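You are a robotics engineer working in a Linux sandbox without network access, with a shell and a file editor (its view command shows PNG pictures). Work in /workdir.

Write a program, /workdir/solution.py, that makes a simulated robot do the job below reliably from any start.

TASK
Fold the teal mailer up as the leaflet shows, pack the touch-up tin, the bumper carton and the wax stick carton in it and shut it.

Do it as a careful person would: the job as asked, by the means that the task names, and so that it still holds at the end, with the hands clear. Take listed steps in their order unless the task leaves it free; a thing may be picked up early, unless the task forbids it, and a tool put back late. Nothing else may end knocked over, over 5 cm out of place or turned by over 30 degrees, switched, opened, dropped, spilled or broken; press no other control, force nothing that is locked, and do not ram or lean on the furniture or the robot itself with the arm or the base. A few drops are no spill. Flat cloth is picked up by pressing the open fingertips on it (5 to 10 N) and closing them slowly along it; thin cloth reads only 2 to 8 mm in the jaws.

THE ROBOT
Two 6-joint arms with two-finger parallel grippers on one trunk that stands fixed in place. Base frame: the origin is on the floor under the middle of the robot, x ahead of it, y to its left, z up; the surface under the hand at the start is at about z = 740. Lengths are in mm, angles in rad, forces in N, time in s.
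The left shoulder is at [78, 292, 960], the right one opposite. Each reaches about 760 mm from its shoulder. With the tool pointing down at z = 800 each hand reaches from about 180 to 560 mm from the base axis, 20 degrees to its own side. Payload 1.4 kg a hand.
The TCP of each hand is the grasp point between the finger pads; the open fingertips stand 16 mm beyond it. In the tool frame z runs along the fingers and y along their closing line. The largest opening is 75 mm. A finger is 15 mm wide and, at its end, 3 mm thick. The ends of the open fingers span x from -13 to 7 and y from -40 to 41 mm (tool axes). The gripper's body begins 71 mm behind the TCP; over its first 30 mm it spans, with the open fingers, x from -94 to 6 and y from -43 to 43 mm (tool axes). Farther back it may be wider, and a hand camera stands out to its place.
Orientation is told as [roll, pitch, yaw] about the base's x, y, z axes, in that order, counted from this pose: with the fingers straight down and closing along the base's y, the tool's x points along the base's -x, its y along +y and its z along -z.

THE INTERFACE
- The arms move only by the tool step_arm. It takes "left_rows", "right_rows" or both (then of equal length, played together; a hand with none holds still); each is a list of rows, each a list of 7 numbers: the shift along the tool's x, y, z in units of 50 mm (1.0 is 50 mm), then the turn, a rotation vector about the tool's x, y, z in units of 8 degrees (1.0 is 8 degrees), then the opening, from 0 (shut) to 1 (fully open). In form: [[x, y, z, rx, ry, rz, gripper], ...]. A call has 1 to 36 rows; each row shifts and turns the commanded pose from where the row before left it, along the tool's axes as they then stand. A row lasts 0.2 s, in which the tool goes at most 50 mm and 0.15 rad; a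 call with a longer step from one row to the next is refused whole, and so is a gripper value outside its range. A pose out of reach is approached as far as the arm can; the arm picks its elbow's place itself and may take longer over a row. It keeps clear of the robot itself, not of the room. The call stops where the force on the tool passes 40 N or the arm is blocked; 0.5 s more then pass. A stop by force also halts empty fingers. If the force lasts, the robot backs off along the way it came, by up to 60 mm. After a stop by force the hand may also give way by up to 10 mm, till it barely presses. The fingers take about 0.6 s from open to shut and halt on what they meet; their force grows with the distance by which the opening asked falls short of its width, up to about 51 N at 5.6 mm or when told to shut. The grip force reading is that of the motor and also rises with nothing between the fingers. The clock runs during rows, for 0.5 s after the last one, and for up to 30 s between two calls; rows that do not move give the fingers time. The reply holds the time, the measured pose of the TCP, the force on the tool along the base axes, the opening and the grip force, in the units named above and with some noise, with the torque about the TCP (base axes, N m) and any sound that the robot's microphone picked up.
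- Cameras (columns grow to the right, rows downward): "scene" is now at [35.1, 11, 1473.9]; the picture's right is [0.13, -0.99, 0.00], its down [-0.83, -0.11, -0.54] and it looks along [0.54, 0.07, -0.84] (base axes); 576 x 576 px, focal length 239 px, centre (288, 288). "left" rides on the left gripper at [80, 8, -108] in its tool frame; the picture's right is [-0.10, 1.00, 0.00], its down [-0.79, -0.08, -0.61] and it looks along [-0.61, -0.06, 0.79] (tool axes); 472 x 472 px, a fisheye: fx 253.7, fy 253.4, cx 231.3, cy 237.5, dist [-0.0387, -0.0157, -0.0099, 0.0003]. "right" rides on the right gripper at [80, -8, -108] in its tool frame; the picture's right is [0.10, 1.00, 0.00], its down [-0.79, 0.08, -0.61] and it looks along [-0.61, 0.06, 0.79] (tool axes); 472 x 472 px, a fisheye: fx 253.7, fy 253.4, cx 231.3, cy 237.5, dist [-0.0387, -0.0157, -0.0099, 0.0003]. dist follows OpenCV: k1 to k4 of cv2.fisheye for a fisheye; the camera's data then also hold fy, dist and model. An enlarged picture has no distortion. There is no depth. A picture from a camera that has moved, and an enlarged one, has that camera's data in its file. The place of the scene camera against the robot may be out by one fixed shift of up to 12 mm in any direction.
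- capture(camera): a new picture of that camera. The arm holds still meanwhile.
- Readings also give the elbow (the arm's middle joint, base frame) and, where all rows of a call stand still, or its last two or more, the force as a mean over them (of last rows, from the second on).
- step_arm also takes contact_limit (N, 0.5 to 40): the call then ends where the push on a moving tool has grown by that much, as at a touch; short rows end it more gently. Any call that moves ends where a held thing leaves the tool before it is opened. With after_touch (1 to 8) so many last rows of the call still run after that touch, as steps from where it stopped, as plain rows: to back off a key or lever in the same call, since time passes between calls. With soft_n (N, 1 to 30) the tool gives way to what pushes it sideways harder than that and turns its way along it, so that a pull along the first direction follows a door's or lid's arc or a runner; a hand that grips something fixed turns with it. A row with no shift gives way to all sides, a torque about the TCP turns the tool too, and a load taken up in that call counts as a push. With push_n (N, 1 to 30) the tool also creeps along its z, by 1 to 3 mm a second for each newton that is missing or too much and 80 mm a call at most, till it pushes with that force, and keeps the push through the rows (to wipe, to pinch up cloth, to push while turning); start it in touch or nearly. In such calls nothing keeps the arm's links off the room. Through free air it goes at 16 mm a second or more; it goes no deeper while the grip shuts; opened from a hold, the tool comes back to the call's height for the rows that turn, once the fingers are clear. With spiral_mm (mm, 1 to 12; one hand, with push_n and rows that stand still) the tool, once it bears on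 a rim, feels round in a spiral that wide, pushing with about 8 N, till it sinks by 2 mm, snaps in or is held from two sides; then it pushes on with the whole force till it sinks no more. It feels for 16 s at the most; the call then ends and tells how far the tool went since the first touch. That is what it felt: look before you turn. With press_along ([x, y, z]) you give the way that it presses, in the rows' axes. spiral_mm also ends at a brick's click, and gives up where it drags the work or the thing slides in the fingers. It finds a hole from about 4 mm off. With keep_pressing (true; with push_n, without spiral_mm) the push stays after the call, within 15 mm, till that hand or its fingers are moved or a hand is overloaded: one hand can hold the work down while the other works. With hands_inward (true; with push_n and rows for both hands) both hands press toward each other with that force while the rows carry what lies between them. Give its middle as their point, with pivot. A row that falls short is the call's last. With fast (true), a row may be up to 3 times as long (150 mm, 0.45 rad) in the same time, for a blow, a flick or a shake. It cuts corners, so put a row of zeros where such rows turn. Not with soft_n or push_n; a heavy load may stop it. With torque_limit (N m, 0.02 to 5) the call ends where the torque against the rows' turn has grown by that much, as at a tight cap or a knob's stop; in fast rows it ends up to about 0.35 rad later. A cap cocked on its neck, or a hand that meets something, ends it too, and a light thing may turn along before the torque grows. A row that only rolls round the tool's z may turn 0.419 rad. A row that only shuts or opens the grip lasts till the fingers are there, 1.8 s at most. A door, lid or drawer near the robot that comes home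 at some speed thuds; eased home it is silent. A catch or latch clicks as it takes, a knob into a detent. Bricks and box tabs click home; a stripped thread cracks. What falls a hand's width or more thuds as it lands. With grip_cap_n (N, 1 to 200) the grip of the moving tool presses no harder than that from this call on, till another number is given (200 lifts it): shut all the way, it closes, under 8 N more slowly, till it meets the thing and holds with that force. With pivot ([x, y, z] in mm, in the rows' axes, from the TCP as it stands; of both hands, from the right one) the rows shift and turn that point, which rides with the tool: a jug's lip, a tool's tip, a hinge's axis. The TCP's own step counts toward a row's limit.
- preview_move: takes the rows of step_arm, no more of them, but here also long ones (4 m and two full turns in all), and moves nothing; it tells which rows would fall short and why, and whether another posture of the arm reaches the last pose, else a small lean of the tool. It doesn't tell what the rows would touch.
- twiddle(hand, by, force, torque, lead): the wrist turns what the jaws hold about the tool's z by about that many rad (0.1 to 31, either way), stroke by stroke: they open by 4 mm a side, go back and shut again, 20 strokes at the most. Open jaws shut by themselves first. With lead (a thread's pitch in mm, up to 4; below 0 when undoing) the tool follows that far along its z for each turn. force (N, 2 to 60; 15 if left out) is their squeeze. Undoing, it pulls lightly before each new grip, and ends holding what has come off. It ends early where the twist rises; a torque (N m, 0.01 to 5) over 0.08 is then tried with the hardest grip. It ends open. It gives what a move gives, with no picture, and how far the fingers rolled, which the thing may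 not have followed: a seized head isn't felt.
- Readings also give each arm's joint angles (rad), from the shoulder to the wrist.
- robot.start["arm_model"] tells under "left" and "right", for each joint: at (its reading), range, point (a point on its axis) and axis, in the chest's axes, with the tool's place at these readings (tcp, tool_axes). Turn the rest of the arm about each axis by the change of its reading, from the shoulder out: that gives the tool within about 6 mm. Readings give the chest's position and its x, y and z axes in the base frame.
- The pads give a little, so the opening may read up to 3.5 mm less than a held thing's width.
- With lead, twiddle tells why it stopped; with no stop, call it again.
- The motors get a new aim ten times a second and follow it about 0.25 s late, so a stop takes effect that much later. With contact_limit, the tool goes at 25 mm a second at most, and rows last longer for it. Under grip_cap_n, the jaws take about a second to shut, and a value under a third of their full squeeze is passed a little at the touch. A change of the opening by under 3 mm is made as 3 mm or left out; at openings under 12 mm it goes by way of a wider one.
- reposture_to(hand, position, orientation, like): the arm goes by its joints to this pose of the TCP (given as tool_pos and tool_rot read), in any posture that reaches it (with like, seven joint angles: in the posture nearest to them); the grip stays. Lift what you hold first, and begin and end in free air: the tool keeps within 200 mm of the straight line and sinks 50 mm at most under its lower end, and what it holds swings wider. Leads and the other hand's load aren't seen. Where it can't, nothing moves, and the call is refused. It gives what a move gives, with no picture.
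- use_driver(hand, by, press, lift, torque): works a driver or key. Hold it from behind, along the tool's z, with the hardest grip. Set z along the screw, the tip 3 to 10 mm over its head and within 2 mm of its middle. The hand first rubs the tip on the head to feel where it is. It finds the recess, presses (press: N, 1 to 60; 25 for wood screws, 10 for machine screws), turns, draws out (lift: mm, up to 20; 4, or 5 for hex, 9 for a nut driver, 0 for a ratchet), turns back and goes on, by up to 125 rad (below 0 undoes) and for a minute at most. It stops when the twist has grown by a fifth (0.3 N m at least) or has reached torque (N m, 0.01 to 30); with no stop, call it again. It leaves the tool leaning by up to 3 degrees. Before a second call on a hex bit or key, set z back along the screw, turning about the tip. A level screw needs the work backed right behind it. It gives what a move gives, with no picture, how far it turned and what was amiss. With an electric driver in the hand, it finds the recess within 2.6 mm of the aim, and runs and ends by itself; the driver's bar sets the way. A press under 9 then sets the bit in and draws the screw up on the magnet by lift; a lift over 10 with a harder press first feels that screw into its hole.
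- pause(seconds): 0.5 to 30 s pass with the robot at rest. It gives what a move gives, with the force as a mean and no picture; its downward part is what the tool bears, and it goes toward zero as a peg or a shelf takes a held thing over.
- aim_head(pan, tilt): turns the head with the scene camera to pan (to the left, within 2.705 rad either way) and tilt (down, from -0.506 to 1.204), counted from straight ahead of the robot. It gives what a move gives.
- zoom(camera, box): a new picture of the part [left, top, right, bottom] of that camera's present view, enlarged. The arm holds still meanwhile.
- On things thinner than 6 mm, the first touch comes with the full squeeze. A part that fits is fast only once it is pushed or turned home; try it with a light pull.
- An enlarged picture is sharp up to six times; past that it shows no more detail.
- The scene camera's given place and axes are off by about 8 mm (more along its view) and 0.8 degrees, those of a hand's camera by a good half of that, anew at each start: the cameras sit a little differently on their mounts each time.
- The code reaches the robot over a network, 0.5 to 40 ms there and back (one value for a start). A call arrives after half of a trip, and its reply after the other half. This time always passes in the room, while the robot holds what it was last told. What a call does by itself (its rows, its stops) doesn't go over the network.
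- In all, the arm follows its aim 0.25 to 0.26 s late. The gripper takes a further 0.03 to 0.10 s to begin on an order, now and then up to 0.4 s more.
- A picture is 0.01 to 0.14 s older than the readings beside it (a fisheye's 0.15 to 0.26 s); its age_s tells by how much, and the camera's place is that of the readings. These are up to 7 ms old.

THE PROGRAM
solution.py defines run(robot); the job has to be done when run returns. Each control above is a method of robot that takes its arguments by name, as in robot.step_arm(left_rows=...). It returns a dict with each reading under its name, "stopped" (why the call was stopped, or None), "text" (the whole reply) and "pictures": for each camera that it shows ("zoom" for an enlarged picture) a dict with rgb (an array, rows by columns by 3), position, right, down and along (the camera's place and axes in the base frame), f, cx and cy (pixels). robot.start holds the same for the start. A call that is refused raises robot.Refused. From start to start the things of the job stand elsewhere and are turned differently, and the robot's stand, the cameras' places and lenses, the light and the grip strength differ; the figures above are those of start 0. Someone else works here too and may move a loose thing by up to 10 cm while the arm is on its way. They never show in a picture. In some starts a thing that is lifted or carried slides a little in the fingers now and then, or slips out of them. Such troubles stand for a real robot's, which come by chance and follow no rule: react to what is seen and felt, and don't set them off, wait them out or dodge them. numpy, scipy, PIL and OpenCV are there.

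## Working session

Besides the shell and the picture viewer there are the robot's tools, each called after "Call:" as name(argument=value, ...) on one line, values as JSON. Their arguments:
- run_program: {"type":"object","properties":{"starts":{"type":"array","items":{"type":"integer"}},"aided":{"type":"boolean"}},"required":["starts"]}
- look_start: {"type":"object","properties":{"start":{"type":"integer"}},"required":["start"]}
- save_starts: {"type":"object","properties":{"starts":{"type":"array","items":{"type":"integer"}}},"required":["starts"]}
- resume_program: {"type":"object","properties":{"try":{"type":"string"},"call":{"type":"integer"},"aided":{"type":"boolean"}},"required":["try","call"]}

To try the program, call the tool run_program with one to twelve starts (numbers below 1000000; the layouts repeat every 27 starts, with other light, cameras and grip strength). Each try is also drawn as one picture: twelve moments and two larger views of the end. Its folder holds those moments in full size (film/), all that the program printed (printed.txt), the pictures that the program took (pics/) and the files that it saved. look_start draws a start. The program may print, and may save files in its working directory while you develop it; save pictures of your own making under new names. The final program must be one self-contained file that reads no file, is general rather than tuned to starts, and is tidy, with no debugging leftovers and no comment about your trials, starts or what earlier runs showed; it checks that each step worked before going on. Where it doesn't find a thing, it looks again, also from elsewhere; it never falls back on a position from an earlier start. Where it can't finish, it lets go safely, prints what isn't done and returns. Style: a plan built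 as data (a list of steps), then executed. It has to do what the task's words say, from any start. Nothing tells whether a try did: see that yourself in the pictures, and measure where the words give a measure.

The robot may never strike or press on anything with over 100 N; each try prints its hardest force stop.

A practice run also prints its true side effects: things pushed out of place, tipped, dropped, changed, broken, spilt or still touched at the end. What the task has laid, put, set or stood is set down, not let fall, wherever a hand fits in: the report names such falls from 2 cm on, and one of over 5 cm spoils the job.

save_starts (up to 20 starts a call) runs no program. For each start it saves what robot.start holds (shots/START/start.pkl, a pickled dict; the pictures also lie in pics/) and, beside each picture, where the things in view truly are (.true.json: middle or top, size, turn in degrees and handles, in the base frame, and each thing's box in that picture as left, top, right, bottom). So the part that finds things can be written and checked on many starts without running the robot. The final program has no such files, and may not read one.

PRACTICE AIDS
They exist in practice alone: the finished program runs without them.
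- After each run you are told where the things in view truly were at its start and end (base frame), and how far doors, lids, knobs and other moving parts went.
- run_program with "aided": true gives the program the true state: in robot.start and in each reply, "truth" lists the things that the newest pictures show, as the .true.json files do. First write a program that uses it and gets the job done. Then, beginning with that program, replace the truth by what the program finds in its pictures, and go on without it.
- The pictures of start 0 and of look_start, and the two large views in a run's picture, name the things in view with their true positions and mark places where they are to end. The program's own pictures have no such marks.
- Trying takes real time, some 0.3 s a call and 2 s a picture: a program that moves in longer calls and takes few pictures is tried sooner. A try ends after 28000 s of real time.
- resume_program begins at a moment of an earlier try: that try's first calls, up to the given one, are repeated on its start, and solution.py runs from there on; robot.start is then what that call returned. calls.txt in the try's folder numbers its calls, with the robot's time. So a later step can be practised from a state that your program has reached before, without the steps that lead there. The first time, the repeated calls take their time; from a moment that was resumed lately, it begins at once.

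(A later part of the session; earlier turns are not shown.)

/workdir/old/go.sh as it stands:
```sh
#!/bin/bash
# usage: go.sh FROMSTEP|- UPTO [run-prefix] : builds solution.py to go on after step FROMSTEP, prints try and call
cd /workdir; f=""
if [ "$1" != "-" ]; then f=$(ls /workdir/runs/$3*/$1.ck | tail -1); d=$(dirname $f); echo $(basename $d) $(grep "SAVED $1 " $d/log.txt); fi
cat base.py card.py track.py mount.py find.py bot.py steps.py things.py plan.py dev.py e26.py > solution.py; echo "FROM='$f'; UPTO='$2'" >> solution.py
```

```bash
cd /workdir && cat go.sh && wc -l src/*.py dev.py
```

```text
#!/bin/bash
# usage: go.sh FROMSTEP|- UPTO [run-prefix] [shake list] : builds solution.py to go on after step number FROMSTEP, prints try and call; go.sh final
cd /workdir; f=""; cat src/*.py > solution.py; [ "$1" = final ] && exit
if [ "$1" != "-" ]; then f=$(ls /workdir/runs/$3*/$1.ck | tail -1); d=$(dirname $f); echo $(basename $d) $(grep "SAVED $1 " $d/log.txt | tail -1); fi
cat dev.py >> solution.py; echo "FROM='$f'; UPTO=$2; SHAKE=[$4]" >> solution.py
   133 src/1_geometry.py
   116 src/2_mailer.py
   336 src/3_vision.py
   405 src/4_robot.py
   490 src/5_folding.py
   400 src/6_things.py
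   167 src/7_plan.py
   107 dev.py
  2154 total
```

```bash
cd /workdir && cat src/1_geometry.py src/2_mailer.py src/7_plan.py
```

```text
"""Folds the teal mailer, packs the tin and the two cartons in it and shuts it.

The mailer is modelled as stiff panels joined by creases. Fitting that model to the teal outline in a picture gives
the mailer's place, the angles of its creases and the errors of the arm that carries the camera. One hand holds the
mailer while the other bends a panel past its goal, so that it springs back to a right angle. PLAN, at the end, lists
the steps and the check of each; after trouble the robot lets go, looks afresh and repeats what is not done.

Lengths are in mm, forces in N and angles in degrees (joint angles in rad). The mailer's frame has its origin under
the middle of the base, with u to the right, v towards the lid and z up. Moves are written for the right hand; the
left hand takes their mirror image.
"""
import contextlib
import itertools
import math
import re
from collections import Counter, namedtuple

import cv2
import numpy as np
from numpy.linalg import inv, norm
from scipy.linalg import block_diag
from scipy.ndimage import binary_propagation, map_coordinates
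from scipy.optimize import least_squares
from scipy.spatial.transform import Rotation

DEG = np.pi / 180
TABLE = 740
HANDS = ('left', 'right')
SIDE = {'left': -1, 'right': 1}
OTHER = {'left': 'right', 'right': 'left'}


class Trouble(Exception):
    """A step has not gone as planned."""


# ---- Geometry ----

DOWNWARD = np.diag([-1., 1., -1.])  # the tool's axes when it points straight down


def vec(*values):
    return np.array(values, float)


def cos_sin(angle):
    return vec(math.cos(angle * DEG), math.sin(angle * DEG))


def wrap(angle):
    return (angle + 180) % 360 - 180


def sweep(start, end, count):
    """`count` even steps from `start`, which is left out, to `end`."""
    return np.linspace(start, end, count + 1)[1:]


def mirror(hand):
    return vec(SIDE[hand], 1, 1)


def skew(a):
    return np.array([[0, -a[2], a[1]], [a[2], 0, -a[0]], [-a[1], a[0], 0]])


def rotation(rotvec):
    angle = norm(rotvec)
    K = skew(rotvec / max(angle, 1e-12))
    return np.eye(3) + math.sin(angle) * K + (1 - math.cos(angle)) * K @ K


def rotvec_of(X):
    return Rotation.from_matrix(X[:3, :3]).as_rotvec()


def turn(axis, angle):
    return rotation(np.eye(3)['xyz'.index(axis)] * angle * DEG)


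def from_axes(axes):
    """The rotation that is nearest to three rounded axes."""
    return Rotation.from_matrix(np.array(axes, float).T).as_matrix()


def aim(camera, lean=0, towards=0):
    """A tool orientation: its camera stands at one azimuth, and its fingers lean from straight down towards another."""
    c, s = cos_sin(towards)
    return rotation(vec(s, -c, 0) * lean * DEG) @ turn('z', camera - 180) @ DOWNWARD


def pose(R=np.eye(3), p=(0, 0, 0)):
    X = np.eye(4)
    X[:3, :3], X[:3, 3] = R, p
    return X


def apply(X, points):
    return np.asarray(points, float) @ X[:3, :3].T + X[:3, 3]


def blend(X, Y, t):
    return pose(X[:3, :3] @ rotation(t * rotvec_of(inv(X) @ Y)), X[:3, 3] + t * (Y[:3, 3] - X[:3, 3]))


def flat(x, y, yaw):
    """The pose of something that lies on the table."""
    return pose(turn('z', yaw), (x, y, TABLE))


def yaw_of(X):
    return math.atan2(X[1, 0], X[0, 0]) / DEG


def close(X, Y, distance, angle):
    return norm(X[:2, 3] - Y[:2, 3]) < distance and abs(wrap(yaw_of(X) - yaw_of(Y))) < angle


def cuboid(xs, ys, zs):
    return np.array(list(itertools.product(xs, ys, zs)), float)


def cylinder(a, b, radius, sides=8):
    a, b = vec(*a), vec(*b)
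    axis = (b - a) / norm(b - a)
    e = np.cross(axis, (.3, .5, .8))
    ring = np.array([cos_sin(360 * i / sides) for i in range(sides)]) @ (e, np.cross(axis, e)) * radius / norm(e)
    return np.vstack([a + ring, b + ring])


DESK = flat(0, 0, -90)  # the table in front of the robot, with axes like those of a mailer that lies square to it


# ---- The mailer ----

Panel = namedtuple('Panel', 'parent crease outward outline')
HALF_CARD = 1.35  # half the card's thickness


def mirrored(outline):
    return [(-u, v) for u, v in outline[::-1]]


def blank():
    """The panels as they lie in the flat blank: each has a point on its crease and the direction from there into it."""
    def both(outline):
        return outline + mirrored(outline)

    notch = [(6, -116), (10, -120), (11, -125.3)]
    corner = [(88, 276), (86, 285.5), (81, 292.5), (74, 296.5), (66, 298)]
    tabs = [(247.5, -42), (251, -40), (251, -20), (247.5, -18), (247.5, 18), (251, 20), (251, 40), (247.5, 42)]
    curve = [(100, 128.8), (110, 132.6), (120, 138.3), (130, 146.8), (140, 157.5)]
    panels = {
        'base': Panel(None, (0, 0), (0, 1), both([(103.4, -56.4), (103.4, 56.5)])),
        'front': Panel('base', (0, -56.4), (0, -1), [(0, -114.5)] + both(notch + [(100, -125.3), (100, -56.4)])),
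        'back': Panel('base', (0, 56.5), (0, 1), both([(100, 56.5), (100, 125.5)])),
        'lid': Panel('back', (0, 125.5), (0, 1), both([(92.4, 125.5), (92.4, 235)])),
        'tuck': Panel('lid', (0, 235), (0, 1), both([(88, 235)] + corner)),
    }
    right_side = (
        ('front ear', 'front', [(100, -123.5), (129, -121.5), (153, -107), (153, -64), (149.5, -60.3), (100, -60.3)]),
        ('back ear', 'back', [(100, 60.3), (149.5, 60.3), (153, 64), (153, 107), (129, 121.5), (100, 123.5)]),
        ('outer', 'base', [(103.4, -57), (110, -58), (172.2, -58), (172.2, 58), (110, 58), (103.4, 57)]),
        ('top', 'outer', [(172.2, -56), (179.2, -54), (179.2, 54), (172.2, 56)]),
        ('inner', 'top', [(179.2, -54), (247.5, -51), *tabs, (247.5, 51), (179.2, 54)]),
        ('wing', 'lid', [(92.4, 128), *curve, (152.5, 174), (152.5, 207.5), (92.4, 229)]),
    )
    for hand, side in SIDE.items():
        for name, parent, outline in right_side:
            panels[f'{hand} {name}'] = Panel(parent if parent in panels else f'{hand} {parent}',
                                             (side * outline[0][0], 0), (side, 0),
                                             outline if side > 0 else mirrored(outline))
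    return panels


PANELS = blank()
CREASES = list(PANELS)[1:]  # a crease has the name of the panel beyond it
CORNERS = {name: np.array([(u, v, 0) for u, v in panel.outline], float) for name, panel in PANELS.items()}
OUTLINE = np.vstack(list(CORNERS.values()))
SLOTS = [np.array([(95, 18), (100, 18), (100, 42), (95, 42)]) * (su, sv) for su in (1, -1) for sv in (1, -1)]


def sided(hand, values):
    """Completes names such as 'wing' with the hand's side."""
    return {name if name in PANELS else f'{hand} {name}': x for name, x in values.items()}


def crease_axis(name):
    u, v = PANELS[name].outward
    return vec(v, -u, 0)


def fold(angles):
    """For each panel, the pose that takes its points from the flat blank into the folded mailer."""
    poses = {'base': pose(p=(0, 0, HALF_CARD))}
    for name in CREASES:
        R, point = rotation(crease_axis(name) * angles.get(name, 0) * DEG), vec(*PANELS[name].crease, 0)
        poses[name] = poses[PANELS[name].parent] @ pose(R, point - R @ point)
    return poses


def hangs_on(name, crease):
    return name == crease or name != 'base' and hangs_on(PANELS[name].parent, crease)


def raster(name):
    """A panel's area in the flat blank, on a grid of 1 mm."""
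    corners = np.round((CORNERS[name][:, :2] + 310) * 8).astype(np.int32)
    return cv2.fillPoly(np.zeros((620, 620), np.uint8), [corners], 1, shift=3)


def cell(points):
    index = np.clip(points[..., :2] + 310.5, 0, 619).astype(int)
    return index[..., 1], index[..., 0]


def rim_points():
    """Points along the panels' edges and the slots, each with the number of its panel and its outward normal."""
    rows = []
    for number, (name, panel) in enumerate(PANELS.items()):
        for loop, sign in [(np.array(panel.outline), 1)] + [(slot, -1) for slot in SLOTS if name == 'base']:
            ends = np.roll(loop, -1, 0)
            sign *= np.sign(np.sum(loop[:, 0] * ends[:, 1] - loop[:, 1] * ends[:, 0]))
            for a, b in zip(loop, ends):
                length = norm(b - a)
                along, count = (b - a) / length, max(1, int((length - 3) / 4)) * (length >= 6)
                for i in range(count):
                    u, v = a + along * ((i + .5) / count * (length - 3) + 1.5)
                    if not (abs(u) > 246 and 16 < abs(v) < 44):  # the tabs vanish in the slots
                        rows.append((number, u, v, 0, sign * along[1], -sign * along[0], 0))
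    rows = np.array(rows)
    return rows[:, 0].astype(int), rows[:, 1:4], rows[:, 4:]


MOVED_BY = np.array([[hangs_on(name, crease) for crease in CREASES] for name in PANELS])
AREAS = np.array([raster(name) for name in PANELS])
RIM_PANEL, RIM_POINT, RIM_NORMAL = rim_points()
RIM_IS_CUT = ~AREAS.any(0)[cell(RIM_POINT + 1.6 * RIM_NORMAL)] | (np.abs(RIM_POINT[:, :2]) < (101, 45)).all(1)


def ray_hits(poses, points):
    """For each panel and each ray from the origin through a point: the share of the way at which they meet, or inf."""
    into = inv(poses)
    origin, ray = into[:, None, :3, 3], np.einsum('kij,nj->kni', into[:, :3, :3], points)
    share = -origin[..., 2] / (ray[..., 2] + 1e-12)
    on_panel = AREAS[(np.arange(len(poses))[:, None], *cell(origin + share[..., None] * ray))] > 0
    return np.where(on_panel & (share > 0), share, np.inf)


# ---- The plan ----

Step = namedtuple('Step', 'stage name hold work done')


def bent(least, *creases):
    return lambda bot: all(bot.angles[name] >= least for name in creases)


def pressed(wall):
    """A wall that has been pressed hard enough stands nearly upright, and the table has bent its ears back."""
    return lambda bot: bot.angles[wall] >= 60 and bot.angles[f'right {wall} ear'] < -30


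def edge_up(hand, panel, least):
    return lambda bot: edge_height(bot, hand, panel) >= least


def at_site(bot):
    return close(bot.mailer, bot.site, 25, 8)


def either(*checks):
    return lambda bot: any(check(bot) for check in checks)


def side_steps(hand, hold):
    stage = f'{hand} side'
    return [Step(stage, f'lift the {hand} side off the table', hold, (lift_edge, hand, 'inner', 15, 49, 24),
                 either(edge_up(hand, 'inner', 13), bent(15, f'{hand} outer'))),
            Step(stage, f'roll the {hand} side wall and latch it', hold, (roll_side, hand), lambda bot: hand in bot.latched)]


ON_WING = Anchor('left', (105, 186), aim(270, 15, 90), 50)
ON_BASE = Anchor('left', (60, 0), aim(0, 27, 134), 0)
ON_FRONT = Anchor('left', (10, -72), aim(0, 24, 158), 0, force=20, approach=110)
ON_SIDE = Anchor('left', (210, 0), aim(270), 50)
ON_SIDE_HARD = Anchor('left', (174, 2), aim(0, 35, 180), 44, force=26, approach=110)
BETWEEN_WALLS = {hand: Anchor(hand, (50, 0), aim(0, 26, 180), 30, spread=OPEN) for hand in HANDS}
IN_BOX = {hand: Anchor(hand, (u, -18), aim(0, 17, 172), 0, approach=110) for hand, u in (('left', 55), ('right', 60))}
ON_TUCK = {hand: LidHold(hand) for hand in HANDS}
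LIFT_LEFT, ROLL_LEFT = side_steps('left', IN_BOX['right'])

PLAN = [
    Step('blank', 'find the mailer and the things', None, (locate,), lambda bot: bot.near_limit is not None),
    Step('blank', 'lay the blank square', None, (square_up,), lambda bot: bot.site is not None and at_site(bot)),
    Step('blank', 'lift a wing off the table', ON_WING, (lift_edge, 'right', 'wing', 20, 50), edge_up('right', 'wing', 19)),
    Step('blank', 'raise the back wall', ON_BASE, (raise_back, 'right'), bent(35, 'back')),
    Step('walls', 'slide the blank forward', None, (make_space,), at_site),
    Step('walls', 'raise the front wall', ON_FRONT, (raise_front, 'right'), bent(15, 'front')),
    Step('walls', 'crease the back wall', ON_SIDE, (crease_back, 'right'), pressed('back')),
    Step('walls', 'lean the lid back', ON_SIDE, (push_wing, 'right', 25, {'back': 72, 'wing': 20}),
         lambda bot: bot.angles['back'] < 88),
    Step('walls', 'crease the front wall', ON_SIDE_HARD, (crease_front, 'right'), pressed('front')),
    *[Step('left side', f'fold the {hand} {ear} in', BETWEEN_WALLS[OTHER[hand]], (fold_flap, hand, ear),
           bent(70, f'{hand} {ear}')) for hand in ('right', 'left') for ear in ('back ear', 'front ear')],
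    LIFT_LEFT,
    Step('left side', 'stand the back wall upright', IN_BOX['right'], (straighten, 'left', 'back'), bent(84, 'back')),
    Step('left side', 'stand the front wall upright', IN_BOX['right'], (straighten, 'left', 'front'), bent(84, 'front')),
    ROLL_LEFT,
    Step('right side', 'push the right wing out of the way', IN_BOX['left'],
         (push_wing, 'right', 45, {'wing': -32, 'lid': -6}), lambda bot: bot.angles['right wing'] < 15),
    *side_steps('right', IN_BOX['left']),
    Step('packing', 'find the things', None, (locate,), lambda bot: len(bot.items) + len(bot.packed) == len(SIZES)),
    *[Step('packing', f'pack the {name}', None, (pack, name), lambda bot, name=name: name in bot.packed) for name in BERTHS],
    *[Step('lid', f'fold the {hand} wing in', ON_TUCK[OTHER[hand]], (fold_flap, hand, 'wing'), bent(75, f'{hand} wing'))
      for hand in HANDS],
    Step('lid', 'bend the tuck flap', ON_TUCK['left'], (bend_tuck, 'left'), bent(30, 'tuck')),
    Step('lid', 'shut the lid', ON_TUCK['left'], (shut_lid, 'right'), bent(86, 'lid')),
]
TRIES = 4


def change_hold(bot, hold):
    """Ends the present hold, brings both hands to their sides of the mailer and takes the new hold."""
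    if bot.hold:
        bot.go(OTHER[bot.hold.hand], READY, settle=0)
        bot.hold.release(bot)
    if bot.site is not None and at_site(bot):
        bot.go('both', READY, settle=0)
    bot.hold = hold
    if hold:
        hold.take(bot)


def perform(bot, step):
    if step.hold is not bot.hold or step.hold is None:
        change_hold(bot, step.hold)
    work, *arguments = step.work
    work(bot, *arguments)
    if not step.done(bot):
        raise Trouble('it does not look right')


def withdraw(bot, hand):
    """Opens a pinch, and draws a hand that is low back along its fingers."""
    arm = bot.arms[hand]
    tip = inv(DESK) @ arm.now @ pose(p=TIP)
    at, R = tip[:3, 3] * mirror(hand), mirror(hand)[:, None] * tip[:3, :3] * (1, SIDE[hand], 1)
    if arm.gap > .5 and not (bot.carried and bot.carried.hand == hand):
        bot.go(hand, Way(at, R, min(arm.gap + 16, OPEN)), frame=DESK, settle=3, grip_cap_n=200)
    if at[2] < 260:
        bot.go(hand, Way(at - 40 * R[:, 2], R, step=8), Way(at - 110 * R[:, 2], R, step=15), frame=DESK)


def let_go(bot):
    """Frees both hands, the holding one last, and sets what is carried back where it came from."""
    holder, bot.hold = bot.hold and bot.hold.hand, None
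    for hand in sorted(HANDS, key=lambda h: h == holder):
        with contextlib.suppress(Trouble, bot.robot.Refused):
            withdraw(bot, hand)
    if bot.carried:
        hand, _, frame, lean = bot.carried
        with contextlib.suppress(Trouble, bot.robot.Refused):
            bot.go(hand, item_way(130, lean), frame=frame)
            set_down(bot, frame)
            withdraw(bot, hand)
    for hand in HANDS:
        with contextlib.suppress(Trouble, bot.robot.Refused):
            bot.go(hand, ASIDE, frame=DESK)
        with contextlib.suppress(bot.robot.Refused):
            bot.reposture(hand, ASIDE, DESK)


def recover(bot):
    """Lets go, looks at everything afresh and restores the room to work in."""
    let_go(bot)
    locate(bot, disturbed=bot.site is not None)
    if bot.site is not None and not bot.latched and not lies_flat(bot):
        clear(bot, [WORK_ZONE])
        if all(bot.angle(hand, 'outer') + bot.angle(hand, 'inner') < 25 for hand in HANDS):
            slide_to(bot, bot.site)


def execute(bot, plan):
    """Works through the plan and gives the steps that are left undone.

    After trouble it goes back to the beginning of that stage, and passes over the steps whose checks still hold.
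    """
    index, reached, failures, troubled = 0, -1, Counter(), False
    while index < len(plan):
        step = plan[index]
        try:
            if troubled:
                recover(bot)
                index, troubled = next(i for i, other in enumerate(plan) if other.stage == step.stage), False
                continue
            if index > reached or not step.done(bot):
                reached = max(reached, index)
                perform(bot, step)
            index += 1
        except (Trouble, bot.robot.Refused) as trouble:
            print(f'Trouble in the step "{step.name}": {trouble}.')
            failures[step.name] += 1
            troubled = True
            if failures[step.name] == TRIES:
                return plan[index:]
    return []


def run(robot):
    bot = Bot(robot)
    try:
        undone = execute(bot, PLAN)
    finally:
        let_go(bot)
    print('Not done: ' + '; '.join(step.name for step in undone) + '.' if undone else 'The mailer is packed and shut.')
```

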